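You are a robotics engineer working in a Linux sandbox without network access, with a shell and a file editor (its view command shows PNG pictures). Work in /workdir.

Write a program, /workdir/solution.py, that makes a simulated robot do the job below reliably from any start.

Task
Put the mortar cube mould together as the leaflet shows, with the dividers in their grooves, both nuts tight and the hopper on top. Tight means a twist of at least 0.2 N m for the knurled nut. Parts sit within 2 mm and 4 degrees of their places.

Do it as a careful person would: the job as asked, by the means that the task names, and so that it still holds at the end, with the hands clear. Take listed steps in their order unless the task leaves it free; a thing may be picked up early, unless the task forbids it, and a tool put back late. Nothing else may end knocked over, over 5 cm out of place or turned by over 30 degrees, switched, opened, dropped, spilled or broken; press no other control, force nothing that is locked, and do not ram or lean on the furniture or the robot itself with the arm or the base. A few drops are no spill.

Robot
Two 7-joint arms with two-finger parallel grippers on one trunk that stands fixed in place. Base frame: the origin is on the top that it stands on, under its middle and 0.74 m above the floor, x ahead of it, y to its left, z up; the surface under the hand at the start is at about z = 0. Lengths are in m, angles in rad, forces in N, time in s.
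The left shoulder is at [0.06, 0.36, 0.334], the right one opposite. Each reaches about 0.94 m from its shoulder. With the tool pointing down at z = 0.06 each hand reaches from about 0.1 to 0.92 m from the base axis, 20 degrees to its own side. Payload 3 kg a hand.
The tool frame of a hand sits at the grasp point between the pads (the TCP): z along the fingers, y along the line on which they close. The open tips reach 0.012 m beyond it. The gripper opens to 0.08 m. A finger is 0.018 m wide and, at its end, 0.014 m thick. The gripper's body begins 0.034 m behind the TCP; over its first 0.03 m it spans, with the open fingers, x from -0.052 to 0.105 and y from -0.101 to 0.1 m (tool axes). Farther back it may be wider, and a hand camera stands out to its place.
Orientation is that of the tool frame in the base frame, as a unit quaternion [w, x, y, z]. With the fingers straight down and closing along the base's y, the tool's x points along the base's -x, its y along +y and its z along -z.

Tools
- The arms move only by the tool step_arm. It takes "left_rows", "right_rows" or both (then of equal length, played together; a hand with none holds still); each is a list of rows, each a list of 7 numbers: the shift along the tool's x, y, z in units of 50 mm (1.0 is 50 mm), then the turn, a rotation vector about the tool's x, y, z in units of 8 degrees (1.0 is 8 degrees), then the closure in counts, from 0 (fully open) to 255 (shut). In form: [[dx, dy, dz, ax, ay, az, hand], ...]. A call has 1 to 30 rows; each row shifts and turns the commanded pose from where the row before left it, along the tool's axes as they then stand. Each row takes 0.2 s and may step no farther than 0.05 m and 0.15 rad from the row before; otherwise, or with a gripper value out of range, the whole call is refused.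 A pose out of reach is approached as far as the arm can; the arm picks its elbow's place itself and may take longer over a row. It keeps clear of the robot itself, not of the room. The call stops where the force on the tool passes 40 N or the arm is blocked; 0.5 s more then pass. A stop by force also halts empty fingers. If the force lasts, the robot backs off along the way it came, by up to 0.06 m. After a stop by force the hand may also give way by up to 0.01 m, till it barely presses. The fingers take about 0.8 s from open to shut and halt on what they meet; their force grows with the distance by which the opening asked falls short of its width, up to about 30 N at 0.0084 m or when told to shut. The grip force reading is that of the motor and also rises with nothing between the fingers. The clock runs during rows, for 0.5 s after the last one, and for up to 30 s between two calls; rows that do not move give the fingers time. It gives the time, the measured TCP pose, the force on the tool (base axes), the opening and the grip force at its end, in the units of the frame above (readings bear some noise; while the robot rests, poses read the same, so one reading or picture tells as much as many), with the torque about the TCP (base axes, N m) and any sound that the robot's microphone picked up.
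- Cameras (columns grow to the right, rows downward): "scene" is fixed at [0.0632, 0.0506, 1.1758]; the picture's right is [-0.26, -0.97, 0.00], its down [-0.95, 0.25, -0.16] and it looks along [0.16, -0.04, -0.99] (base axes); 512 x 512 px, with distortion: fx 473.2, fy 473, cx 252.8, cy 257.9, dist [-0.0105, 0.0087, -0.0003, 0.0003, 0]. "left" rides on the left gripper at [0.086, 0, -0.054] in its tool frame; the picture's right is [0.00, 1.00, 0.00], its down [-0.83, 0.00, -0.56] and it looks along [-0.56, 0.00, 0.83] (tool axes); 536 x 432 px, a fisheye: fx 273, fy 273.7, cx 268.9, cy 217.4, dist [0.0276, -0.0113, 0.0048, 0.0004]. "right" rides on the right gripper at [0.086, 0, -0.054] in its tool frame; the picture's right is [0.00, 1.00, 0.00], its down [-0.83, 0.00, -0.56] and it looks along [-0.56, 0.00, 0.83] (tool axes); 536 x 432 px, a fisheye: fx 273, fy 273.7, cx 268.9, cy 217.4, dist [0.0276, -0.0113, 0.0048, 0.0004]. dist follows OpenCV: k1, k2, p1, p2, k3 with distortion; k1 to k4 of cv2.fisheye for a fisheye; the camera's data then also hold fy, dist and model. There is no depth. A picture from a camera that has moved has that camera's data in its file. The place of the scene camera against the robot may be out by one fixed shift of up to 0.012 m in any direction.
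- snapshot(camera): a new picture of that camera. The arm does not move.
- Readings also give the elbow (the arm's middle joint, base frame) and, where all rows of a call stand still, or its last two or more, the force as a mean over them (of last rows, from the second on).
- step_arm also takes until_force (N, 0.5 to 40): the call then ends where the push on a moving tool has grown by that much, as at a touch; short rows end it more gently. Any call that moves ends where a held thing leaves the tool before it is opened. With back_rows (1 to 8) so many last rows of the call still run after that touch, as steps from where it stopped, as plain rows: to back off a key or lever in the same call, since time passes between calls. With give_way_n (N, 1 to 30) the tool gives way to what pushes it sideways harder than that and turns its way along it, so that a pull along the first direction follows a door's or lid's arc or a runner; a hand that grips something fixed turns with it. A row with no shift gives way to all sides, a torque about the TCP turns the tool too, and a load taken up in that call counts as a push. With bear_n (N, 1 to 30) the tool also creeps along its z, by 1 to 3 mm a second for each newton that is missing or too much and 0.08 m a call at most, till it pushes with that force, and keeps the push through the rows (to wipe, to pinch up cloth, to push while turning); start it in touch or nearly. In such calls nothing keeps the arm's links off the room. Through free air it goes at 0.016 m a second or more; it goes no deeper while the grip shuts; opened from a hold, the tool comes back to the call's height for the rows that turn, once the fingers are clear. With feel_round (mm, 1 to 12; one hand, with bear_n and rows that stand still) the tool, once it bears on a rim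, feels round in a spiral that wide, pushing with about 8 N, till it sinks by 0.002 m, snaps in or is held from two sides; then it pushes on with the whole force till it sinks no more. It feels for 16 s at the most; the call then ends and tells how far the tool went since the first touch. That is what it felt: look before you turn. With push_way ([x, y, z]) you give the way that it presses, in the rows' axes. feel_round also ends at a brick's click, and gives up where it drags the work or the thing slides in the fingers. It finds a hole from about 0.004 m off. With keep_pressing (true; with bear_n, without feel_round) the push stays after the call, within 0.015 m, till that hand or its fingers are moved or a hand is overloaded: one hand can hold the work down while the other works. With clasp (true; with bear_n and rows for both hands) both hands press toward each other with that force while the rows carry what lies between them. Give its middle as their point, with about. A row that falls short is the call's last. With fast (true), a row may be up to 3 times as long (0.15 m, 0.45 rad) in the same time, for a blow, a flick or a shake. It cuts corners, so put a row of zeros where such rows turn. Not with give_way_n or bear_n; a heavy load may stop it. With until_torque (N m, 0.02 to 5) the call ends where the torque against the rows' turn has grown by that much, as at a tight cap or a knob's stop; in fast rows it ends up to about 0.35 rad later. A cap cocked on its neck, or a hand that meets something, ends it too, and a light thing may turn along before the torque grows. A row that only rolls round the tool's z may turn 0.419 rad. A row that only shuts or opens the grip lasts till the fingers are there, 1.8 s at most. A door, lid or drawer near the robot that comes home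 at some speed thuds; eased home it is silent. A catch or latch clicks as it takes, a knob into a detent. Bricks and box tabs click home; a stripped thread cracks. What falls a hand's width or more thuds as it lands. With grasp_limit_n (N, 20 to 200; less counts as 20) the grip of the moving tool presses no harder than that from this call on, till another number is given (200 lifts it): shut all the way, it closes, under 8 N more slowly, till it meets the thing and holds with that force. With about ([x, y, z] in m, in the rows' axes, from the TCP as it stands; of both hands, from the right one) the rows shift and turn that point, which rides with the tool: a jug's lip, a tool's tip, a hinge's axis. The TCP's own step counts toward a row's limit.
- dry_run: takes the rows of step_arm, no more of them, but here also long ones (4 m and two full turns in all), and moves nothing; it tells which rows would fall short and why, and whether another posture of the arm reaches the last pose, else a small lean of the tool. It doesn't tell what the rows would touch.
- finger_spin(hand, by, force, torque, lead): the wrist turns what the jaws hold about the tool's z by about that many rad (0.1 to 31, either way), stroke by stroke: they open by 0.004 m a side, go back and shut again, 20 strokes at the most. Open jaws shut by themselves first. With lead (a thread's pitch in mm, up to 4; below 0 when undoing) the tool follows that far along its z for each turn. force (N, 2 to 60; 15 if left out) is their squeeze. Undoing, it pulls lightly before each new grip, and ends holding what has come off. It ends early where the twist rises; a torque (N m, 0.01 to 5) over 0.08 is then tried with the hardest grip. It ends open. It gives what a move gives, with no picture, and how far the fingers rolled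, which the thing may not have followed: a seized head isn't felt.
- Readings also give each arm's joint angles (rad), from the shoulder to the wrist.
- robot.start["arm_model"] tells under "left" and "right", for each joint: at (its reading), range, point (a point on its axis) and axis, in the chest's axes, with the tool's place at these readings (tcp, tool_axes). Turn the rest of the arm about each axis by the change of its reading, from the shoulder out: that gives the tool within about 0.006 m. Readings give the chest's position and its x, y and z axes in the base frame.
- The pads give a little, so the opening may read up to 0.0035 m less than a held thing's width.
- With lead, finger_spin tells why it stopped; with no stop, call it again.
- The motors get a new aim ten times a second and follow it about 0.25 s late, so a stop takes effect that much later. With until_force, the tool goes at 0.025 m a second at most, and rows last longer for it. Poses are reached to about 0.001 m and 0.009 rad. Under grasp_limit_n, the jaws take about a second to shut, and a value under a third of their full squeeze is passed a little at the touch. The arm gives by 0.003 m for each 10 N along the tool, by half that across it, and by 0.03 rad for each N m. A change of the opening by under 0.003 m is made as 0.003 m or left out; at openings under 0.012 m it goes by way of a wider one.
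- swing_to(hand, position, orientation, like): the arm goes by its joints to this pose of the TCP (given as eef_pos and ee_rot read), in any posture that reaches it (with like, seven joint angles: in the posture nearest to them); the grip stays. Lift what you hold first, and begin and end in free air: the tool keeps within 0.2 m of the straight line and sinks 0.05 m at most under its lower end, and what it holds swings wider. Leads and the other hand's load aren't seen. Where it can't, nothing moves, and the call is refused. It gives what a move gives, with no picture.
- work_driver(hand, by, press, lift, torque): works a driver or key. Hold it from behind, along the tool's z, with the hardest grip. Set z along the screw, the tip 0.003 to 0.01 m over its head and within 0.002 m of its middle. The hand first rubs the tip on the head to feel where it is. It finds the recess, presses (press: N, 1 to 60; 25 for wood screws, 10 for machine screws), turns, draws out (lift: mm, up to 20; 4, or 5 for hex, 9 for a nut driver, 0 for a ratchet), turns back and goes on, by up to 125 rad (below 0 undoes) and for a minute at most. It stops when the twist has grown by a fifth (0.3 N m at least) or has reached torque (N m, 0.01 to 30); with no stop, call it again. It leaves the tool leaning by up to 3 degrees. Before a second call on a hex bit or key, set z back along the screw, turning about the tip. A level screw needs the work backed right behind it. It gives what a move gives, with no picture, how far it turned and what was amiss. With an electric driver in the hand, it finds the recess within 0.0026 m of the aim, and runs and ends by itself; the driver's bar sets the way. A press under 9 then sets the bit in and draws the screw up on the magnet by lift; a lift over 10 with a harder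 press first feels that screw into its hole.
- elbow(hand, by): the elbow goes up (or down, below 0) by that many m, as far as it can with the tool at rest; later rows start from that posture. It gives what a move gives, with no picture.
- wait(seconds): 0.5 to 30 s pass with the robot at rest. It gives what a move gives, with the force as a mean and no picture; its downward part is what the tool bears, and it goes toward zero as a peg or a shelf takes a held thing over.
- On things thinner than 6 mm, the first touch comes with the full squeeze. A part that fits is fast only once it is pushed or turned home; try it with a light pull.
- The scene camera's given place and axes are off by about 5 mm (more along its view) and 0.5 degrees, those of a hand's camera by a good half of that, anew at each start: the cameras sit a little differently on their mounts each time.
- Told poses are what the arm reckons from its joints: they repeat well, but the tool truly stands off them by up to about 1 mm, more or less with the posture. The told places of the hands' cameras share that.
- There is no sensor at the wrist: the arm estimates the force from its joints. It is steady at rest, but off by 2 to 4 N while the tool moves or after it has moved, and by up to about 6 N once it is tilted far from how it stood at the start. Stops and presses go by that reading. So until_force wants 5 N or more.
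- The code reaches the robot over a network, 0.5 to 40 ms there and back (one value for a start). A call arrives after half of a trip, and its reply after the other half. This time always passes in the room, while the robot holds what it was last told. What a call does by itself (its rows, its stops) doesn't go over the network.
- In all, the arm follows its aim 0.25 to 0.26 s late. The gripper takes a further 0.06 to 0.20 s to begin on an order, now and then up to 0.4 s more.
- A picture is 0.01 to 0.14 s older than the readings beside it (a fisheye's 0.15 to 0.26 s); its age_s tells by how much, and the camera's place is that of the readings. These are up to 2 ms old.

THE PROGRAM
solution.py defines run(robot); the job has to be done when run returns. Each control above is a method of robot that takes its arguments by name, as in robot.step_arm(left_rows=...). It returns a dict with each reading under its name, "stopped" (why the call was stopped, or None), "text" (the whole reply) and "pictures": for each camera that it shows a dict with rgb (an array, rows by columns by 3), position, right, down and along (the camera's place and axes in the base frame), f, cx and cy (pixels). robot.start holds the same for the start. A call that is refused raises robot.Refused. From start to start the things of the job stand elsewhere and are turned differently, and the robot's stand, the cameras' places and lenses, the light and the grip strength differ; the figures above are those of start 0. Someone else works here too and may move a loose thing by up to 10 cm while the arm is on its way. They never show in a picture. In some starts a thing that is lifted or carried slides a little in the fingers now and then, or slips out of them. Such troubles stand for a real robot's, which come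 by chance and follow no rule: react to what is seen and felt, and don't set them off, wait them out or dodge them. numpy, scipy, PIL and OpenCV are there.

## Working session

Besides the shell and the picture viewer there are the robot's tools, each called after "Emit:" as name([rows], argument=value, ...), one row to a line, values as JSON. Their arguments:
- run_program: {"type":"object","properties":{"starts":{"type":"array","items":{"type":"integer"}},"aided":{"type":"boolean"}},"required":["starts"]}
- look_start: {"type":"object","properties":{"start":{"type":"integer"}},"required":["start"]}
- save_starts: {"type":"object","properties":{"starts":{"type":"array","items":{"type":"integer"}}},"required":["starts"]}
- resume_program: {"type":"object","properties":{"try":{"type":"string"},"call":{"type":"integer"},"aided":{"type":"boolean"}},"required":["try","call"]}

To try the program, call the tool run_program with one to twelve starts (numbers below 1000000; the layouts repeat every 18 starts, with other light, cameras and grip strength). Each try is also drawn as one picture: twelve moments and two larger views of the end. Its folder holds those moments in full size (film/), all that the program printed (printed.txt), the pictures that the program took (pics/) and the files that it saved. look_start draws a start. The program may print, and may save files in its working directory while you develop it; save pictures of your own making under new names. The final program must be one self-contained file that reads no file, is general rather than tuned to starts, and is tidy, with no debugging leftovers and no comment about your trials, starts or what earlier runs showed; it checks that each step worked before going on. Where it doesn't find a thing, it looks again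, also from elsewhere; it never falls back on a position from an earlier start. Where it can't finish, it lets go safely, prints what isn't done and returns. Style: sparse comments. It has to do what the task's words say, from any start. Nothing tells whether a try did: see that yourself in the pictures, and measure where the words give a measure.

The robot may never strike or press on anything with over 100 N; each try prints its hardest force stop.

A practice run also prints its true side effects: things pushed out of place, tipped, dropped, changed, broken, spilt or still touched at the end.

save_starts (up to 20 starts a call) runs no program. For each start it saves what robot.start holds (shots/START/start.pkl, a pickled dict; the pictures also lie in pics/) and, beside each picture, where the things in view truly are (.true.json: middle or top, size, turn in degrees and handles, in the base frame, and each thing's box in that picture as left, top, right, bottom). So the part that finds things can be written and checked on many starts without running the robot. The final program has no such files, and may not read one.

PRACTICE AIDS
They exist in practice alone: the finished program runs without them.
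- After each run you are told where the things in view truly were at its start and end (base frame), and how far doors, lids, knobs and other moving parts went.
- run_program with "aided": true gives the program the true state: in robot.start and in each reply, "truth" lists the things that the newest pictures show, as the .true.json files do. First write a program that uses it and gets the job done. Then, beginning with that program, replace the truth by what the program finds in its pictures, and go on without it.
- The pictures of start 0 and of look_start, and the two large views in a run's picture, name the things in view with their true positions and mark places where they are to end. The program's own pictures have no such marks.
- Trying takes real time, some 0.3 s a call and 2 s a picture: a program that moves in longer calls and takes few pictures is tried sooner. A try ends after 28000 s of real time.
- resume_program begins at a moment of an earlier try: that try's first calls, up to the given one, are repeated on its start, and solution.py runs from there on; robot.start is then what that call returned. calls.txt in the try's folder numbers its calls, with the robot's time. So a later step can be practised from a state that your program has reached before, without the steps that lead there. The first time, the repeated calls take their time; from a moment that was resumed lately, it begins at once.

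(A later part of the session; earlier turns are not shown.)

```bash
cd /workdir && cat src/e_robot.py src/f_plan.py
```

```text
# ---------------------------------------------------------------- moving an arm

PARK = np.array([-0.6, -0.6, 0, 1.9, 0, 1.84, -0.6])
READY = np.array([0.4, -0.3, 0, 2.3, 0, 1.15, -0.8])
JOINT_WEIGHTS = np.array([1, 1.5, 1, 1.2, 0.6, 0.6, 0.3])
SELF_MARGIN, SWING_MARGIN = 0.006, 0.02
OPEN = 0.08


class Trouble(Exception):
    """A step did not work out."""


class Room:
    """What one arm has to keep clear of."""

    def __init__(self, arm, things, floor=0.0, other_q=None):
        self.arm, self.floor = arm, floor
        other = arm.other
        self.other = other.chain.balls(other.q if other_q is None else other_q)
        self.tall, self.all = Obstacles(), Obstacles()
        leaflet = next((t for t in things if t.kind == "leaflet"), None)
        used = np.array([t.xy for t in things if not t.hand] + [arm.pose[:2, 3]])
        borders = [(side * np.pi / 2, max(0.76, (side * used[:, 1]).max() + 0.2)) for side in (1, -1)]
        if leaflet:
            borders.append((yaw_of(leaflet.pose), leaflet.xy @ leaflet.pose[:2, 0] + 0.2))
        else:
            borders += [(a, max(0.68, (used @ (np.cos(a), np.sin(a))).max() + 0.15)) for a in (0.27, -0.27)]
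        for group in (self.tall, self.all):
            group.add(MAST, np.eye(4), 0.004)
            for yaw, distance in borders:
                group.add(ROOM_WALL, flat(0, 0, 0, yaw) @ frame((distance, 0, 0)), 0.0)
            if leaflet:
                group.add(LEAFLET_SHEET, leaflet.pose @ pitched(-SHEET_LEAN), 0.007)
                group.add(LEAFLET_STAND, leaflet.pose, 0.007)
        for one in (arm, other):
            self.all.add(PEDESTAL, flat(*one.chain.shoulder[:2]), 0.003)
        for thing in things:
            if thing.kind != "leaflet" and not thing.hand:
                self.all.add(thing.shape.bounds(), thing.pose, 0.0015)

    def height(self, boxes, poses):
        up = poses[:, None, 2, :3]
        return poses[:, 2, 3] + np.minimum(up * boxes[:, 0], up * boxes[:, 1]).sum(2).min(1) - self.floor

    def hand_gap(self, tools, opening):
        boxes = np.concatenate([finger_boxes(opening), HAND])
        low = self.height(boxes, tools)
        return np.minimum(self.all.to_boxes(boxes, tools), low + 0.03 * (low > 0))

    def load_gap(self, tools, load):
        kind, grip = load
        return self.all.to_boxes(SHAPES[kind].bounds(), tools @ grip)

    def arm_gap(self, q, load=None):
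        chain = self.arm.chain
        balls, tools = chain.balls(q), chain.tools(q)
        trunk = np.concatenate([balls[:, LINK <= 3], np.repeat(self.other, len(balls), 0)], 1)
        gaps = [self.tall.to_balls(balls[:, LINK >= 3]),
                (balls[:, :, 2] - balls[:, :, 3])[:, (LINK >= 3) & (LINK <= 6)].min(1) - max(self.floor, 0.08),
                ball_gaps(balls[:, LINK >= 2], self.other) - 2 * SELF_MARGIN,
                ball_gaps(balls[:, np.flatnonzero(LINK == 5)[-2]:-7], balls[:, LINK <= 2]) - SELF_MARGIN,
                boxes_to_balls(HAND, tools, trunk) - SELF_MARGIN]
        if load:
            gaps.append(boxes_to_balls(SHAPES[load[0]].bounds(), tools @ load[1], trunk))
        return np.min(gaps, 0)

    def swing_gap(self, q, opening, load):
        """The least gap of postures on the way: the hand points downward and stays over all that could be moved."""
        tools = self.arm.chain.tools(q)
        gaps = [self.arm_gap(q, load), self.hand_gap(tools, opening), 0.1 * (-0.3 - tools[:, 2, 2]),
                tools[:, 2, 3] - 0.08, 0.5 * self.arm.chain.slack(q).min(1)]
        if load:
            gaps += [self.load_gap(tools, load), self.height(SHAPES[load[0]].bounds(), tools @ load[1]) - 0.05]
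        return np.min(gaps, 0)

    def strain(self, q, load=None):
        """How awkward postures are; infinite where they are not allowed."""
        slack, gap = self.arm.chain.slack(q), self.arm_gap(q, load)
        cost = (8 * (np.maximum(0.3 - slack, 0) ** 2).sum(1) + 0.12 * q[:, 2] ** 2 + 0.25 * q[:, 4] ** 2
                + 3 * np.maximum(1.0 - q[:, 3], 0) ** 2 + 40 * np.maximum(0.03 - gap, 0))
        return np.where((slack.min(1) > 0.03) & (gap > 0), cost, np.inf)

    def posture(self, path, load=None, near=None):
        """The best posture at the last of the tool poses from which straight moves pass all: (cost, posture)."""
        chain = self.arm.chain
        q = chain.postures(path[0])
        if not len(q):
            return np.inf, None
        cost = self.strain(q, load)
        order = np.argsort(cost)[:np.isfinite(cost).sum()]
        order = np.r_[order[:12:2], order[12::max(1, len(order) // 14)]]
        q, cost = q[order], cost[order]
        for A, B in zip(path, path[1:]):
            d, a = apart(A, B)
            n = int(max(d / 0.035, a / 0.15)) + 1
            for k in range(n):
                if len(q):
                    q, ok = chain.follow(q, between(A, B, (k + 1) / n))
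                    cost = np.where(ok, np.maximum(cost, self.strain(q, load)), np.inf)
                    q, cost = q[np.isfinite(cost)], cost[np.isfinite(cost)]
        if not len(q):
            return np.inf, None
        total = cost + (0 if near is None else 0.1 * np.abs(q - near).max(1))
        return cost[np.argmin(total)], q[np.argmin(total)]


class Route:
    """A way by the joints between two postures, grown as two trees; the room left tapers off toward the ends."""

    def __init__(self, room, ends, opening, load):
        self.room, self.chain, self.opening, self.load = room, room.arm.chain, opening, load
        self.ends = np.array(ends)
        self.spots = self.chain.tools(self.ends)[:, :3, 3]
        self.leeway = np.minimum(room.swing_gap(self.ends, opening, load), 0.004) - 0.003

    def farthest(self, a, b):
        q = np.linspace(a, b, int(np.abs(b - a).max() / 0.04) + 2)
        away = (np.linalg.norm(self.chain.tools(q)[:, None, :3, 3] - self.spots, axis=2)
                + 0.03 * np.abs(q[:, None] - self.ends).max(2))
        need = np.minimum(SWING_MARGIN, (self.leeway + 0.1 * away).min(1))
        for k in range(0, len(q), 20):
            tight = np.flatnonzero(self.room.swing_gap(q[k:k + 20], self.opening, self.load) < need[k:k + 20])
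            if len(tight):
                return q[max(k + tight[0] - 2, 0)]
        return b

    def joins(self, a, b):
        return self.farthest(a, b) is b

    def climb(self, q):
        way, T = [q], self.chain.tools(q)[0]
        for z in np.arange(T[2, 3] + 0.06, 0.33, 0.06):
            higher, ok = self.chain.follow(way[-1], frame((*T[:2, 3], z), T[:3, :3]))
            if not (ok[0] and self.joins(way[-1], higher[0])):
                break
            way.append(higher[0])
        return way

    def grow(self, tree, target):
        """A tree is a list of ways from its root; returns the way that now leads nearest to the target."""
        way = tree[np.argmin(np.linalg.norm((np.array([w[-1] for w in tree]) - target) * JOINT_WEIGHTS, axis=1))]
        end = self.farthest(way[-1], target)
        if end is not target and np.abs(end - way[-1]).max() < 0.05:
            return way
        tree += [way + [(way[-1] + end) / 2], way + [end]]
        return tree[-1]

    def shortened(self, way):
        short, i = [way[0]], 0
        while i < len(way) - 1:
            i = next(j for j in range(len(way) - 1, i, -1) if j == i + 1 or self.joins(way[i], way[j]))
            short.append(way[i])
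        return short

    def find(self):
        a, b = self.ends
        if self.joins(a, b):
            return [b]
        climbs = self.climb(a), self.climb(b)
        trees = [[way[:k + 1] for k in range(len(way))] for way in climbs]
        random = np.random.default_rng(0)
        for k in range(900):
            ends = climbs[0][-1], climbs[1][-1]
            centre = (ends[k % 2], a + random.random() * (b - a), (*READY[:6], (a[6] + b[6]) / 2))[k % 3]
            target = np.clip(centre + random.normal(size=7) * random.random() * 0.8, self.chain.low, self.chain.high)
            first = self.grow(trees[k % 2], target if k else ends[1])
            second = self.grow(trees[1 - k % 2], first[-1])
            if second[-1] is first[-1]:
                way = self.shortened((first + second[-2::-1])[::-1 if k % 2 else 1])
                halves = [q for u, v in zip(way, way[1:]) for q in np.linspace(u, v, 4)[:-1]] + [b]
                better = self.shortened(halves[::-1])[::-1]
                return (better if len(better) <= len(way) else way)[1:]
        return None


class Arm:
    """One arm with its gripper and camera."""

    def __init__(self, robot, readings, hand):
        self.robot, self.readings, self.hand = robot, readings, hand
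        self.chain = Chain(robot.start["arm_model"][hand], np.array(robot.start["chest position"]))
        self.other = None
        self.trim, self.bench = np.eye(4), np.full(3, 110.0)
        self.aim = self.pose
        self.closure = self.counts(self.opening)
        self.held = None

    @property
    def pose(self):
        w, x, y, z = self.readings[self.hand + "_ee_rot"]
        return frame(self.readings[self.hand + "_eef_pos"], Rotation.from_quat([x, y, z, w]).as_matrix())

    @property
    def q(self):
        return np.array(self.readings[self.hand + "_joint angles"])

    @property
    def opening(self):
        return self.readings[self.hand + "_gripper_width"]

    @property
    def force(self):
        return np.array(self.readings[self.hand + "_wrist_force"])

    @property
    def load(self):
        return self.held and (self.held.kind, self.held.pose)

    @staticmethod
    def counts(opening):
        return int(np.clip(round(255 * (1 - opening / OPEN)), 0, 255))

    def call(self, name, **arguments):
        try:
            reply = getattr(self.robot, name)(**arguments)
        except self.robot.Refused as refusal:
            raise Trouble(f"the {self.hand} arm refused: {refusal}") from None
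        if "t" in reply:
            self.readings.update(reply)
        return reply

    def rows(self, targets, step, turn=0.14):
        rows, now = [], self.aim
        for target in targets:
            d, a = apart(now, target)
            n, start = int(max(d / step, a / turn)) + 1, now
            for k in range(n):
                after = between(start, target, (k + 1) / n)
                shift = inv(now) @ after
                rows.append([*map(float, shift[:3, 3] / 0.05), *map(float, rotvec(shift) / (8 * DEG)), self.closure])
                now = after
        return rows

    def move(self, *targets, step=0.03, **options):
        """Goes straight through the tool poses; returns why it stopped, or None."""
        rows = self.rows(targets, step)
        for k in range(0, len(rows), 30):
            stopped = self.call("step_arm", **{self.hand + "_rows": rows[k:k + 30]}, **options)["stopped"]
            if stopped:
                self.aim = self.pose
                return stopped
        d, a = apart(self.pose, targets[-1])
        self.aim = targets[-1] if d < 0.005 and a < 0.04 else self.pose
        return None

    def can_move(self, *targets):
        reply = self.call("dry_run", **{self.hand + "_rows": self.rows(targets, 0.03)[:30]})
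        return "short" not in reply["text"]

    def grip(self, opening):
        if self.counts(opening) != self.closure:
            self.closure = self.counts(opening)
            self.call("step_arm", **{self.hand + "_rows": [[0, 0, 0, 0, 0, 0, self.closure]]})

    def swing(self, q):
        """Goes by the joints, in pieces that keep the tool close to the path that was checked."""
        start = self.q
        n = int(np.abs((q - start)[:6]).max() / 1.3) + 1
        for k in range(n):
            like = start + (q - start) * (k + 1) / n
            T = self.chain.tools(like)[0]
            x, y, z, w = Rotation.from_matrix(T[:3, :3]).as_quat()
            reply = self.call("swing_to", hand=self.hand, position=T[:3, 3].tolist(),
                              orientation=[float(v) for v in (w, x, y, z)], like=like.tolist())
            self.aim = self.pose if reply["stopped"] else T
            if reply["stopped"]:
                raise Trouble(f"the {self.hand} arm was stopped: {reply['stopped']}")

    def travel(self, q, room):
        if np.abs(q - self.q).max() < 0.02:
            return
        way = Route(room, (self.q, q), self.opening, self.load).find()
        if way is None:
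            raise Trouble(f"no free way for the {self.hand} arm")
        for posture in way:
            self.swing(posture)

    def look(self):
        self.call("wait", seconds=0.5)
        picture = self.call("snapshot", camera=self.hand)["pictures"][self.hand]
        balls = np.r_[self.chain.balls(self.q)[0, LINK <= 4], self.other.chain.balls(self.other.q)[0]]
        balls[:, 3] += 0.006
        return View(picture, self.trim, self.bench, self.pose, self.opening, balls)


# ---------------------------------------------------------------- where and how to take hold

class Part:
    """How a kind of part is gripped and put in, in mm and degrees.

    Grasps that are not steady enough to fit the part serve to fetch it out to a better place."""

    def __init__(self, width, tips, jaws, mouth, places, pitches, more_places=(), twins=(0, 180)):
        self.width, self.tips, self.jaws, self.mouth = width * MM, tips, np.array(jaws) * MM, mouth * MM
        self.twins = [flat(0, 0, 0, yaw * DEG) for yaw in twins]
        self.grasps = self.listed(places, pitches)
        self.fetches = self.listed([*places, *more_places], (0, 10, -10, 20, -20, 32, -32, 45))

    def listed(self, places, pitches):
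        grasps = []
        for (cost, x, y, yaw), pitch in itertools.product(places, pitches):
            a = pitch * DEG
            z = self.tips + 12 * np.cos(a) + 9 * abs(np.sin(a))
            grasps.append((cost + (pitch / 22) ** 2, flat(x * MM, y * MM, z * MM, yaw * DEG) @ DOWN @ pitched(a)))
        return sorted(grasps, key=lambda grasp: grasp[0])


def along(*offsets):
    return [((x / 36) ** 2, x, 0, yaw) for x in {*offsets, *(-x for x in offsets)} for yaw in (0, 180)]


# Width in the jaws, height of the finger tips, openings to try, height over its seat at which the part first touches.
ROUND = range(0, 360, 45)
PARTS = {
    "middle wall": Part(14, 22, (36, 24), STUD_TOP - PLATE, along(0, 24, 46), (0, 10, -10, 20, 32), along(64, 84, 98)),
    "side wall": Part(14, 20, (36, 24), DOWEL_TOP - PLATE, along(0, 24, 46), (0, 10, -10, 20, 32), along(64, 84, 98), (0,)),
    "divider": Part(7.7, 24, (20,), WALL_HEIGHT, along(0), (0, 10, -10, 20, -20, 32, 42), along(12)),
    "clamp bar": Part(20, 9.8, (42, 30), STUD_TOP - PLATE - WALL_HEIGHT, along(0, 25), (0, 10, 20, 32), along(42, 58)),
    "nut": Part(26.4, 2.5, (46, 36), 11, [(0, 0, 0, yaw) for yaw in ROUND], (0,), twins=ROUND),
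    "hopper": Part(3, 14, (24,), 28, [(0, 0, y, yaw) for y in (48.5, -48.5) for yaw in (0, 180)], (0, 10, 20, -10))}
HOVER = 0.085
EXITS = [[(0, 0, HOVER)]] + [[(0, 0, 0.045), (x, y, 0.05), (x, y, HOVER)]
                             for x, y in ((0.06, 0), (0.045, 0.045), (0.045, -0.045), (0, 0.06), (0, -0.06))]


def seat(x, y, z, yaw=0):
    return flat(x * MM, y * MM, z * MM, yaw * DEG)


TOP = PLATE + WALL_HEIGHT
STEPS = [("middle wall", [seat(0, 0, PLATE)]),
         ("side wall", [seat(0, DOWEL_Y, PLATE, 180), seat(0, -DOWEL_Y, PLATE)]),
         ("divider", [seat(x, DOWEL_Y / 2, PLATE, 90) for x in GROOVES]),
         ("divider", [seat(x, -DOWEL_Y / 2, PLATE, 90) for x in GROOVES]),
         ("clamp bar", [seat(x, 0, TOP - 8, 90) for x in (STUD_X, -STUD_X)]),
         ("nut", [seat(x, 0, TOP + 10) for x in (STUD_X, -STUD_X)]),
         ("hopper", [seat(0, 0, TOP - 7)])]


class Reach:
    """How an arm gets to a grasp on a part and away again: the cost, the opening, the way and the posture at its end.

    A seat is left straight upward by rise; a place on the bench by the first exit that is free."""

    def __init__(self, room, kind, pose, grasp, rise=None):
        self.cost, self.opening, self.way, self.q = np.inf, None, None, None
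        tool, load = pose @ grasp, (kind, inv(grasp))
        if not 0.1 < np.linalg.norm(tool[:2, 3] - room.arm.chain.shoulder[:2]) < 0.93:
            return
        if room.hand_gap(tool[None], PARTS[kind].jaws[-1])[0] < 0 or not np.isfinite(room.posture([tool], load)[0]):
            return
        own = Obstacles()
        own.add(SHAPES[kind].bounds(), pose, 0.001)
        for k, way in enumerate([[(0, 0, rise)]] if rise else EXITS):
            path = [tool] + [shifted(tool, step) for step in way]
            tools = np.array([between(A, B, s) for A, B in zip(path, path[1:]) for s in np.linspace(0, 1, 5)])
            carried = room.load_gap(tools, load)
            if not rise and carried.min() < min(carried[0] - MM, 0):
                continue
            gaps = [min(room.hand_gap(tools, jaws).min(), own.to_boxes(HAND, tools).min() + 0.004) for jaws in PARTS[kind].jaws]
            costs = [0.3 * i + 150 * max(0.006 - gap, 0) if gap > 0 else np.inf for i, gap in enumerate(gaps)]
            if np.isfinite(min(costs)):
                strain, self.q = room.posture(path, load, room.arm.q)
                if self.q is not None:
                    self.cost = min(costs) + strain + (k > 0)
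                    self.opening, self.way = PARTS[kind].jaws[np.argmin(costs)], way
                    return


class Plan:
    """Which arm takes which thing how, and to which seat or else to which place on the bench."""

    def __init__(self, cost, arm, thing, grasp, pick, put, seat=None, place=None):
        self.cost, self.arm, self.thing, self.grasp = cost, arm, thing, grasp
        self.pick, self.put, self.seat, self.place = pick, put, seat, place


class Planner:
    """Chooses what to do next for one step of the leaflet."""

    def __init__(self, job, kind, seats):
        self.job, self.kind, self.part = job, kind, PARTS[kind]
        self.seats = [place @ twin for place in seats for twin in self.part.twins]
        self.loose = [t for t in job.all(kind) if t.seat is None]
        self.rooms = {(arm, thing): job.room(arm, thing) for arm in job.arms for thing in self.loose}
        self.puts = {}

    def put(self, arm, thing, grasp):
        """The best seat for a grasp, and the reach for it."""
        if (arm, id(grasp)) not in self.puts:
            reaches = [Reach(self.rooms[arm, thing], self.kind, self.job.base.pose @ place, grasp, self.part.mouth + 0.035)
                       for place in self.seats]
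            self.puts[arm, id(grasp)] = min(zip(self.seats, reaches), key=lambda pair: pair[1].cost)
        return self.puts[arm, id(grasp)]

    def direct(self, things, pose=None, limit=np.inf):
        best = None
        for (extra, grasp), thing, arm in itertools.product(self.part.grasps, things, self.job.arms):
            if extra + 0.3 > limit:
                break
            pick = Reach(self.rooms[arm, thing], self.kind, thing.pose if pose is None else pose, grasp)
            if extra + pick.cost < limit:
                place, put = self.put(arm, thing, grasp)
                if extra + pick.cost + put.cost < limit:
                    limit = extra + pick.cost + put.cost
                    best = Plan(limit, arm, thing, grasp, pick, put, seat=place)
        return best

    def free_places(self, room, near):
        places = np.array([flat(x, y, 0, yaw * DEG) for x in np.arange(0.16, 0.6, 0.04)
                           for y in np.arange(-0.64, 0.65, 0.04) for yaw in ROUND])
        places = places[room.all.to_boxes(SHAPES[self.kind].extent() * (1, 1, 3), places) > 0.022]
        xy = places[:, :2, 3]
        cramped = sum(np.maximum(0.3 - np.linalg.norm(xy - (0.04, y), axis=1), 0) for y in (-0.36, 0, 0.36))
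        turned = np.abs(wrap(np.arctan2(places[:, 1, 0], places[:, 0, 0]) - yaw_of(near)))
        return places[np.argsort(6 * cramped + np.linalg.norm(xy - near[:2, 3], axis=1) + 0.05 * turned)]

    def fetch(self, limit):
        """A plan that takes a part to a place from where it can be fitted."""
        picks = []
        for (extra, grasp), thing, arm in itertools.product(self.part.fetches, self.loose, self.job.arms):
            if picks and extra / 2 > min(p[0] for p in picks) + 1:
                break
            pick = Reach(self.rooms[arm, thing], self.kind, thing.pose, grasp)
            if extra / 2 + pick.cost + 3 < limit:
                picks.append((extra / 2 + pick.cost, arm, thing, grasp, pick))
        for cost, arm, thing, grasp, pick in sorted(picks, key=lambda p: p[0])[:4]:
            room, tries = self.rooms[arm, thing], 0
            for place in self.free_places(room, thing.pose)[:300]:
                put = Reach(room, self.kind, place, grasp, 0.06)
                if put.cost < 2:
                    then = self.direct([thing], place, min(limit - cost, 3 + tries / 2))
                    if then:
                        return Plan(cost + then.cost, arm, thing, grasp, pick, put, place=place)
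                    tries += 1
                    if tries > 12:
                        break
        return None

    def best(self):
        plan = self.direct(self.loose)
        if plan and plan.cost < 7:
            return plan
        return self.fetch(plan.cost - 1 if plan else np.inf) or plan
```

```bash
cd /workdir && cat src/g_job.py mk.sh exp/rec.py exp/rec2.py exp/n2.py exp/dev.py exp/t_job.py
```

```text
# ---------------------------------------------------------------- the job

SURVEY = [(0.28, 0.60, 34), (0.42, 0.42, 10), (0.45, 0.10, 10), (0.26, 0.12, 34)]
IN_HAND = np.array([2 * MM, 0.6 * MM, 2 * MM, 0.3 * DEG, 2 * DEG, 0.3 * DEG])
IN_VIEW = np.array([2 * MM, 2 * MM, 1 * MM, 0.25 * DEG, 0.25 * DEG, 0.7 * DEG])
IN_PLAY = np.array([0.3 * MM, 0.3 * MM, 0, 0, 0, 0.15 * DEG])


class Job:
    def __init__(self, robot):
        readings = dict(robot.start)
        self.arms = [Arm(robot, readings, hand) for hand in HANDS]
        self.arms[0].other, self.arms[1].other = self.arms[::-1]
        self.things = []
        self.floor = 0.27

    def all(self, kind):
        return [t for t in self.things if t.kind == kind]

    @property
    def base(self):
        return self.all("base")[0]

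    def room(self, arm, without=None, parked=True):
        return Room(arm, [t for t in self.things if t is not without], self.floor, PARK if parked else None)

    def park(self, arm):
        if np.abs(arm.q - PARK).max() > 0.12:
            arm.travel(PARK, self.room(arm, parked=False))

    def go(self, arm, q):
        self.park(arm.other)
        arm.travel(q, self.room(arm, parked=False))

    def bring(self, arm, tool):
        """Takes the hand to a pose in free air, if it can get there."""
        room = self.room(arm)
        q = room.posture([tool], arm.load, arm.q)[1]
        if q is None or room.hand_gap(tool[None], arm.opening)[0] < 0.01:
            return False
        self.go(arm, q)
        return True

    # ------------------------------------------------------------ looking round

    def survey(self):
        for arm in self.arms:
            arm.move(raised(arm.aim, max(0.0, 0.36 - arm.aim[2, 3])))
        views = {arm: [] for arm in self.arms}
        for arm in self.arms:
            side = np.sign(arm.chain.shoulder[1])
            for x, y, pitch in SURVEY:
                if self.bring(arm, flat(x, side * y, 0.34) @ DOWN @ pitched(pitch * DEG)):
                    views[arm].append(arm.look())
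            arm.bench[:] = bench_colour(views[arm])
        self.count(sum(views.values(), []))
        self.floor = 0.0
        for arm in self.arms[::-1]:
            views[arm] += self.spin_views(arm)
        every = sum(views.values(), [])
        for arm in self.arms:
            rough_trim(views[arm], [t for t in self.things if t.kind not in ("leaflet", "rack", "hopper")],
                       self.all("leaflet")[0])
        self.things = []
        self.count(every)
        for arm in self.arms:
            copies = [Thing(t.kind, t.pose) for t in self.things]
            fit(views[arm], [(t, ON_BENCH) for t in copies if t.kind != "leaflet"], copies, TRIM, (2, 1.5, 1, 1))
        for thing in self.things:
            lay_on(steepest(every, thing, 3), thing, self.things, 2 * MM, 2 * DEG)
        self.sort_walls(every)
        others = [t for t in self.things if t is not self.base]
        if label_contrast(every, self.base.pose @ HALF_TURN, others) > label_contrast(every, self.base.pose, others):
            self.base.pose = self.base.pose @ HALF_TURN

    def count(self, views):
        for kind, number in KIT.items():
            for thing in spot(kind, views, BENCH, self.things, number - len(self.all(kind))):
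                self.things.append(thing)
                lay_on(steepest(views, thing, 3), thing, self.things, 0.02 if kind == "leaflet" else 3 * MM, 3 * DEG)

    def spin_views(self, arm):
        """Pictures from beside the base with only the last joint turned, which show how the camera is mounted."""
        base, room = self.base.pose, self.room(arm)
        out = base[:3, 1] * np.sign(base[:2, 1] @ (arm.chain.shoulder[:2] / 3 - base[:2, 3]))
        for centre in (base[:3, 3] + 0.13 * out, base[:3, 3] + 0.08 * out, base[:3, 3], (0.3, 0, 0)):
            q = room.posture([flat(*centre[:2], 0.19) @ DOWN], near=arm.q)[1]
            if q is None:
                continue
            postures = np.c_[np.tile(q[:6], (13, 1)), np.linspace(-3.1, 1.55, 13)]
            if min(room.arm_gap(postures).min(), room.hand_gap(arm.chain.tools(postures), OPEN).min()) > 0.01:
                views = []
                for q in postures[::4] if arm.q[6] < -0.8 else postures[::-4]:
                    self.go(arm, q)
                    views.append(arm.look())
                return views
        return []

    def sort_walls(self, views):
        walls = self.all("middle wall")
        grooves = [tell_wall(steepest(views, wall, 3), wall) for wall in walls]
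        middle = np.argmax([g.min() / max(g.max(), 1) for g in grooves])
        for k, wall in enumerate(walls):
            if k != middle:
                wall.kind, wall.shape = "side wall", SHAPES["side wall"]
                wall.pose = wall.pose if grooves[k][0] > grooves[k][1] else wall.pose @ HALF_TURN

    # ------------------------------------------------------------ taking

    def confirm(self, view, thing):
        lay_on([view], thing, self.things, 4 * MM, 3 * DEG)
        share, length = support([view], thing, self.things)
        return share > 0.4

    def take(self, plan):
        arm, thing, part = plan.arm, plan.thing, PARTS[plan.thing.kind]
        self.go(arm, plan.pick.q)
        arm.grip(plan.pick.opening)
        clear = thing.shape.extent()[0, 1, 2] + (7 - part.tips) * MM
        for steps in (plan.pick.way[-2::-1] + [(0, 0, clear)], [(0, 0, 0)]):
            if not self.confirm(arm.look(), thing):
                raise Trouble(f"the {thing.kind} is not where it was")
            if arm.move(*[shifted(thing.pose @ plan.grasp, step) for step in steps], until_force=9):
                raise Trouble(f"the hand met something on its way down to the {thing.kind}")
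        self.confirm(arm.look(), thing)
        grip = inv(arm.pose) @ thing.pose
        arm.grip(0)
        if abs(arm.opening - part.width) > 3 * MM:
            raise Trouble(f"the fingers missed the {thing.kind}")
        thing.pose = shifted(inv(plan.grasp), (grip[:3, 3] - inv(plan.grasp)[:3, 3]) * (1, 0, 1))
        thing.hand, arm.held = arm, thing
        self.feel(arm.look(), thing)
        arm.move(*[shifted(arm.aim, step) for step in plan.pick.way])

    def set_down(self, plan):
        arm, thing = plan.arm, plan.thing
        self.go(arm, plan.put.q)
        for height in (0.012, -0.003):
            self.feel(arm.look(), thing)
            arm.move(raised(plan.place @ inv(thing.pose), height), step=0.01, until_force=9)
        self.let_go(arm, plan.put.opening, levelled(arm.pose @ thing.pose, 0))
        self.confirm(arm.look(), thing)

    def let_go(self, arm, opening, pose):
        arm.grip(opening)
        arm.held.pose = pose
        arm.held.hand = arm.held = None
        arm.move(raised(arm.aim, 0.06))

    def feel(self, view, thing):
        """Finds how a held thing lies in the fingers."""
        fit([view], [(thing, IN_HAND)], self.things, widths=(3, 2, 1.5, 1))
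        return support([view], thing, self.things)

    # ------------------------------------------------------------ putting in

    def mould(self):
        shape = Shape()
        for thing in self.things:
            if thing is self.base or thing.seat is not None:
                shape.join(thing.shape, inv(self.base.pose) @ thing.pose)
        return Thing("mould", self.base.pose, shape)

    def move_mould(self, pose):
        self.base.pose = pose
        for thing in self.things:
            if thing.seat is not None:
                thing.pose = pose @ thing.seat

    def sight(self, view, kind, place):
        """Where a view shows a seat to be."""
        mould = self.mould()
        loose = [t for t in self.things if t is not self.base and t.seat is None]
        fit([view], [(mould, IN_VIEW)], loose, widths=(4, 2.5, 1.5, 1))
        self.move_mould(levelled(mould.pose, 0))
        self.seen = support([view], mould, loose), mould.pose
        if kind != "divider":
            return mould.pose @ place
        shift = mould.pose @ inv(self.base.pose)
        copies = {t: Thing(t.kind, shift @ t.pose) for t in self.things if t is self.base or t.seat is not None}
        ends = []
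        for wall, copy in copies.items():
            if "wall" in wall.kind and wall.seat[1, 3] * place[1, 3] >= 0:
                copy.pose = mould.pose @ wall.seat
                fit([view], [(copy, IN_PLAY)], loose + list(copies.values()), widths=(1.5, 1))
                end = (place[0, 3], place[1, 3] + np.sign(wall.seat[1, 3] - place[1, 3]) * 23 * MM, place[2, 3])
                ends.append(apply(inv(place) @ inv(mould.pose) @ copy.pose @ inv(wall.seat), end))
        (x0, y0, _), (x1, y1, _) = ends
        return mould.pose @ place @ flat((x0 + x1) / 2, (y0 + y1) / 2, 0, np.arctan((y1 - y0) / (x1 - x0)))

    def line_up(self, arm, place):
        """The tool pose that would seat the held thing."""
        view = arm.look()
        self.feel(view, arm.held)
        return self.sight(view, arm.held.kind, place) @ inv(arm.held.pose)

    def put_in(self, plan):
        arm, thing, part = plan.arm, plan.thing, PARTS[plan.thing.kind]
        self.go(arm, plan.put.q)
        arm.move(raised(self.line_up(arm, plan.seat), part.mouth + 0.01), until_force=9)
        arm.move(raised(self.line_up(arm, plan.seat), part.mouth + 0.003), until_force=9)
        for attempt in range(6):
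            home = self.line_up(arm, plan.seat)
            arm.move(raised(home, part.mouth - 0.004), step=0.002, until_force=7)
            if arm.pose[2, 3] - home[2, 3] < part.mouth - 0.002:
                arm.move(raised(home, -0.003), step=0.005, until_force=15)
            if arm.pose[2, 3] - home[2, 3] < 1.5 * MM:
                break
            self.line_up(arm, plan.seat)
            arm.move(raised(home, part.mouth + 0.003))
        else:
            raise Trouble(f"the {thing.kind} does not go in")
        self.line_up(arm, plan.seat)
        thing.seat = plan.seat
        self.let_go(arm, plan.put.opening, self.base.pose @ plan.seat)
        self.sight(arm.look(), None, plan.seat)

    def vacant(self, seats):
        taken = [t.seat[:3, 3] for t in self.things if t.seat is not None]
        return [s for s in seats if all(np.linalg.norm(s[:3, 3] - p) > MM for p in taken)]

    def assemble(self):
        for kind, seats in STEPS[:5]:
            while self.vacant(seats):
                plan = Planner(self, kind, self.vacant(seats)).best()
                if plan is None:
                    raise Trouble(f"no way to take the {kind}")
                self.take(plan)
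                if plan.seat is None:
                    self.set_down(plan)
                else:
                    self.put_in(plan)


def run(robot):
    job = Job(robot)
    job.survey()
    job.assemble()
#!/bin/sh
cd /workdir; cat src/*.py exp/rec.py exp/rec2.py "$@" > solution.py; python -m pyflakes solution.py 2>/dev/null | head; python -m py_compile solution.py


# dev recorder: saves every snapshot with readings, logs every call
import pickle as _pk, time as _tm, traceback as _tb
np.set_printoptions(suppress=True, linewidth=200, precision=2)
_call = Arm.call
_count = [0]; _calls = [0]
def _log(*a): print(*a,file=open('log.txt','a'))
def _v(x,d=1): return '['+' '.join(f'{v:.{d}f}' for v in x)+']'
def _six(T): return _v(T[:3,3]*1e3)+_v(rotvec(T)/DEG)
def _logged(self, name, **kw):
    _calls[0]+=1
    try:
        r = _call(self, name, **kw)
    except Trouble as e:
        _log(f'!! REFUSED {name} {e}'); raise
    if name == 'snapshot':
        c = kw['camera']; p = dict(r['pictures'][c]); p['cam'] = c; p['truth'] = r.get('truth')
        p['read'] = {k: v for k, v in self.readings.items() if k not in ('pictures', 'truth', 'text', 'arm_model', 'scene', 'left', 'right')}
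        _pk.dump(p, open(f's{_count[0]:03d}.pkl', 'wb')); line = f'snap s{_count[0]:03d} {c}'; _count[0] += 1
    elif 't' in r:
        h = self.hand
        opts = ' '.join(f'{k}={v:.3g}' if isinstance(v,float) else f'{k}={v}' for k, v in kw.items() if not k.endswith('_rows') and k not in ('position', 'orientation', 'like', 'hand'))
        line = f"c{_calls[0]} {r['t']:.0f}s {name} {h[0]} n={len(kw.get(h + '_rows', []))} {opts} p={_v(np.array(r[h + '_eef_pos']) * 1e3)} F={_v(r[h + '_wrist_force'])} Tz={r[h+'_torque'][2]} w={r[h + '_gripper_width']}"
        if 'like' in kw: line += f" J={_v(r[h + '_joint angles'], 2)} dq={np.abs(np.array(kw['like']) - r[h + '_joint angles']).max():.2f}"
        extra = [l for l in r['text'].split('\n') if not l.startswith(('t:', 'left_', 'right_', 'chest', 'left joints', 'right joints'))]
        if extra: line += ' | ' + ' / '.join(extra).replace("the force on the tool changed by as much as was asked; the commanded pose now lies on the row's line, as far along as the tool got","touch")
    else:
        line = f"{name} {r['text']}"
    _log(line)
    return r
Arm.call = _logged

def _wrap(cls,name,after):
    f=getattr(cls,name)
    def g(self,*a,**k):
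        t0=_tm.process_time(); r=f(self,*a,**k); after(self,r,_tm.process_time()-t0,*a); return r
    setattr(cls,name,g)
_job=[None]; _grasp=[np.eye(4)]
def _state(job): return ({a.hand:(a.trim.copy(),a.bench.copy()) for a in job.arms},[(t.kind,t.pose,t.hand and t.hand.hand,t.seat) for t in job.things])
def _restore(job,f):
    tr,ts=_pk.load(open(f,'rb')); job.things=[]; job.floor=0.0
    for a in job.arms: a.trim[:],a.bench[:]=tr[a.hand]
    for k,p,h,s in ts:
        t=Thing(k,p); t.seat=s; job.things.append(t)
        if h: t.hand=job.arms[HANDS.index(h)]; t.hand.held=t; t.hand.closure=255
_init=Job.__init__
def _i(self,robot): _init(self,robot); _job[0]=self
Job.__init__=_i
_look=Arm.look
def _lk(self):
    _pk.dump(_state(_job[0]),open(f'w{_count[0]:03d}.pkl','wb')); return _look(self)
Arm.look=_lk
def _sv(job,r,dt):
    _pk.dump(_state(job),open('survey.pkl','wb'))
    for a in job.arms: _log('# trim',a.hand,_six(a.trim))
    _log('# things',len(job.things),f'cpu {dt:.0f}')
_wrap(Job,'survey',_sv)
def _pl(pl,p,dt):
    _pk.dump(_state(_job[0]),open(f'c{_calls[0]}.pkl','wb'))
    if p: _grasp[0]=p.grasp
    _log(f'## c{_calls[0]} plan',pl.kind,p and f"{p.arm.hand} {p.cost:.1f} from {_v(p.thing.xy*1e3,0)} grasp {_v(p.grasp[:2,3]*1e3,0)} pitch {np.arcsin(p.grasp[2,0])/DEG:.0f} "+('seat '+_v(p.seat[:2,3]*1e3,0) if p.seat is not None else 'to '+_six(p.place)),f'cpu {dt:.0f}')
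_wrap(Planner,'best',_pl)
_wrap(Job,'confirm',lambda job,r,dt,v,t:_log('# confirm',t.kind,r,_six(t.pose),_v(support([v],t,job.things),2)))
_wrap(Job,'feel',lambda job,r,dt,v,t:_log('# feel',t.kind,_six(_grasp[0]@t.pose),_v(support([v],t,job.things),2)))
_wrap(Job,'sight',lambda job,r,dt,v,k,p:_log('# sight',_v(job.seen[0],2),_six(job.seen[1]),'seat off',_six(inv(job.seen[1]@p)@r)))
_wrap(Job,'line_up',lambda job,r,dt,arm,p:_log('# part in seat frame',_six(inv(r@arm.held.pose)@arm.pose@arm.held.pose)))
_run=run
def run(robot):
    try: _run(robot)
    except Exception as e:
        _log('!! '+_tb.format_exc()); print('FAILED',repr(e))
    _pk.dump(_state(_job[0]),open(f'c{_calls[0]}.pkl','wb')); _log(f'## c{_calls[0]} end')

def run(robot):
    job=Job(robot); _restore(job,'/workdir/runs/011_start21/w010.pkl')
    arm=job.arms[0]; nut=arm.held; arm.held=nut.hand=None; arm.closure=arm.counts(arm.opening); job.things.remove(nut)
    def truth(): 
        r=robot.snapshot(camera=arm.hand); _log('truth',[ (t['name'],t['centre'],t.get('foot_top_z'),t['yaw']) for t in r.get('truth',[]) if 'nut' in t['name'] or 'clamp' in t['name'] or 'base' in t['name']])
    def level(x):
        v=arm.look(); M=job.sight(v,None,np.eye(4)); n=Thing('nut',M@seat(x,0,71))
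        search([v],n,job.things,grid(None,None,(7*MM,.2*MM),None,None,None),22)
        fit([v],[(n,np.array([.2*MM,.2*MM,1*MM,0,0,0]))],job.things,widths=(1.5,1))
        _log('level',_six(inv(M)@n.pose),'tool',_six(inv(M@seat(x,0,0))@arm.pose),'q',_v(arm.q,2)); return n.pose
    def roll(by,**o):
        n=int(abs(by)/.41)+1
        r=arm.call('step_arm',**{arm.hand+'_rows':[[0,0,0,0,0,by/n/(8*DEG),arm.closure]]*n},**o)
        arm.aim=arm.pose if r['stopped'] else arm.aim@flat(0,0,0,by)
    P=level(-98)
    roll(-4.2)
    P=level(-98); arm.move(frame(apply(P,(0,0,.0145)),arm.aim[:3,:3]))
    for k in range(3):
        arm.grip(0); roll(3.6,until_torque=0.4); arm.call('wait',seconds=.5); arm.grip(.04); level(-98); roll(-3.6)
    for k in range(3):
        r=arm.call('finger_spin',hand=arm.hand,by=31,lead=1.0,torque=0.3); arm.aim=arm.pose; level(-98); truth()
        if r['fingers rolled']<30 if 'fingers rolled' in r else True: break
    _log([k for k in r if not k.startswith(('left','right'))])
    arm.closure=arm.counts(arm.opening)
    if arm.q[6]<-1: roll(-2)
    for tq in (.3,.5,.8):
        arm.call('wait',seconds=.5); arm.grip(0); roll(1,until_torque=tq); arm.call('wait',seconds=.5); _log('q',_v(arm.q,2)); arm.grip(.04); level(-98); truth()
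import pickle,glob,sys,os,time
def _src(*fs):
    for f in fs: exec(compile(open('/workdir/'+f).read(),f,'exec'),globals())
_src(*[f[len('/workdir/'):] for f in sorted(glob.glob('/workdir/src/*.py'))])
np.set_printoptions(suppress=True,linewidth=200,precision=2)
def tool_of(rd,h):
    q=rd[h+'_ee_rot']; return frame(rd[h+'_eef_pos'],Rotation.from_quat([*q[1:],q[0]]).as_matrix())
class Fake:
    class Refused(Exception): pass
    def __init__(s,n=0): s.start=pickle.load(open(f'/workdir/shots/{n%18}/start.pkl','rb'))
def fake_arms(n=0,robot=None):
    robot=robot or Fake(n); rd=dict(robot.start); arms={h:Arm(robot,rd,h) for h in HANDS}
    arms['left'].other,arms['right'].other=arms['right'],arms['left']; return arms
def load(f,arms):
    p=pickle.load(open(f,'rb')); h=p['cam']; a=arms[h]; a.readings.update(p['read'])
    a.robot.wait=lambda seconds:{}
    a.robot.snapshot=lambda camera:{'pictures':{h:p}}
    v=a.look(); v.name=os.path.basename(f); v.hand=h; v.truth=p.get('truth'); v.read=p['read']; return v
def overlay(v,things,sc=2,crop=None,others=None):
    im=v.rgb.astype(np.uint8)[...,::-1].copy(); im[v.free==0]//=2
    im=cv2.resize(im,None,fx=sc,fy=sc,interpolation=cv2.INTER_CUBIC)
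    for t in things:
        e=Edges(v,t,others or things,2.5)
        if not len(e): continue
        at,hh=e.peaks(); ok=((np.abs(at)<1)&(hh>1.3*EDGE_FLOOR)).any(1)
        for uv,o in zip(e.uv,ok):
            cv2.circle(im,tuple(np.rint(((uv+.5)*sc-.5)*4).astype(int)),2 if sc<2 else 3,(0,255,0) if o else (255,0,255),-1,cv2.LINE_AA,2)
    if crop: im=im[int(crop[1]*sc):int(crop[3]*sc),int(crop[0]*sc):int(crop[2]*sc)]
    return im[::-1,::-1] if v.fisheye else im
def sheet(ims,cols,out='/workdir/tmp/m.png'):
    H=max(i.shape[0] for i in ims);W=max(i.shape[1] for i in ims)
    ims=[cv2.copyMakeBorder(np.ascontiguousarray(i),0,H-i.shape[0],0,W-i.shape[1],0) for i in ims]
    while len(ims)%cols: ims.append(np.zeros_like(ims[0]))
    cv2.imwrite(out,np.vstack([np.hstack(ims[r:r+cols]) for r in range(0,len(ims),cols)]))
import json
KIND={'mould base':'base','mould middle wall':'middle wall','mould side wall':'side wall','mould divider':'divider','clamp bar':'clamp bar','filling hopper':'hopper','knurled nut':'nut'}
def things_from(lst):
    out={}
    for t in lst:
        k=KIND[t['name']]; yaw=t['yaw']+(90 if k in('divider','clamp bar') else 0)
        out[(k,tuple(t['centre']))]=Thing(k,flat(*t['centre'][:2],t['foot_top_z'][0],yaw*DEG))
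    return list(out.values())
def truth_of(n):
    return things_from([t for c in ('scene','left','right') for t in json.load(open(f'/workdir/shots/{n%18}/pics/000_{c}.true.json'))['things']])
def rundir(n): return f'/workdir/runs/00{5 if n<6 else 6}_start{n}'
def views_of(n):
    arms=fake_arms(n); return [load(f,arms) for f in sorted(glob.glob(rundir(n)+'/s*.pkl'))]
# offline: plans and routes of the whole job, with arms that teleport
exec(open('/workdir/exp/t_plan.py').read().split("if __name__")[0])
def setq(a,q):
    T=a.chain.tools(q)[0]; a.readings[a.hand+'_joint angles']=list(q); a.readings[a.hand+'_eef_pos']=list(T[:3,3])
    x,y,z,w=Rotation.from_matrix(T[:3,:3]).as_quat(); a.readings[a.hand+'_ee_rot']=[w,x,y,z]; a.aim=T
SW=[0,0.]
def _swing(a,q): SW[0]+=1; SW[1]+=np.abs(q-a.q)[:6].max(); setq(a,q)
Arm.swing=_swing
def slide(a,*Ts):
    for T in Ts:
        A=a.pose; n=int(apart(A,T)[0]/.02)+1
        for k in range(n): setq(a,a.chain.follow(a.q,between(A,T,(k+1)/n))[0][0])
def sim(n,things=None,steps=STEPS):
    job=Job(Fake(n)); job.things=things or scene(n); job.floor=0; t0=time.time(); line=f'{n}:'; SW[:]=0,0; slow=0
    for a in job.arms: setq(a,PARK)
    for kind,seats in steps:
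        seats=list(seats); line+=f' | {kind[:3]}'
        for _ in range(8):
            if not seats: break
            t1=time.time(); p=Planner(job,kind,seats).best(); slow=max(slow,time.time()-t1)
            if p is None:
                t=[t for t in job.all(kind) if t.seat is None][0]; line+=f' NONE{t.xy}'; t.seat=seats.pop(0); t.pose=job.base.pose@t.seat; continue
            a,t,g=p.arm,p.thing,p.grasp; pit=round(np.arcsin(g[2,0])/DEG)
            line+=f' {a.hand[0].upper()}{p.cost:.1f}'+(f'p{pit}' if pit else '')+(f'o{g[0,3]*1e3:.0f}' if abs(g[0,3])>.01 else '')+('f' if abs(p.pick.q[4])>1.5 else '')+('F' if abs(p.put.q[4])>1.5 else '')+('w' if len(p.pick.way)>1 else '')+('>' if p.seat is None else '')
            def go(q,tag):
                try: job.go(a,q); return ''
                except Trouble: setq(a.other,PARK); setq(a,q); return ' NOWAY'+tag
            line+=go(p.pick.q,'1'); a.readings[a.hand+'_gripper_width']=PARTS[kind].width
            a.held=t; t.hand=a; t.pose=inv(g)
            line+=go(p.put.q,'2'); a.readings[a.hand+'_gripper_width']=p.put.opening
            a.held=t.hand=None; t.seat=p.seat; t.pose=p.place if p.seat is None else job.base.pose@p.seat
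            slide(a,raised(t.pose@g,.07))
            if p.seat is not None: seats=[s for s in seats if np.linalg.norm(s[:3,3]-p.seat[:3,3])>MM]
    print(line,f'| {time.time()-t0:.0f}s max plan {slow:.0f}s swings {SW[0]} {SW[1]:.0f}rad',flush=True)
if __name__=='__main__':
    for n in map(int,sys.argv[1:]): sim(n)
```

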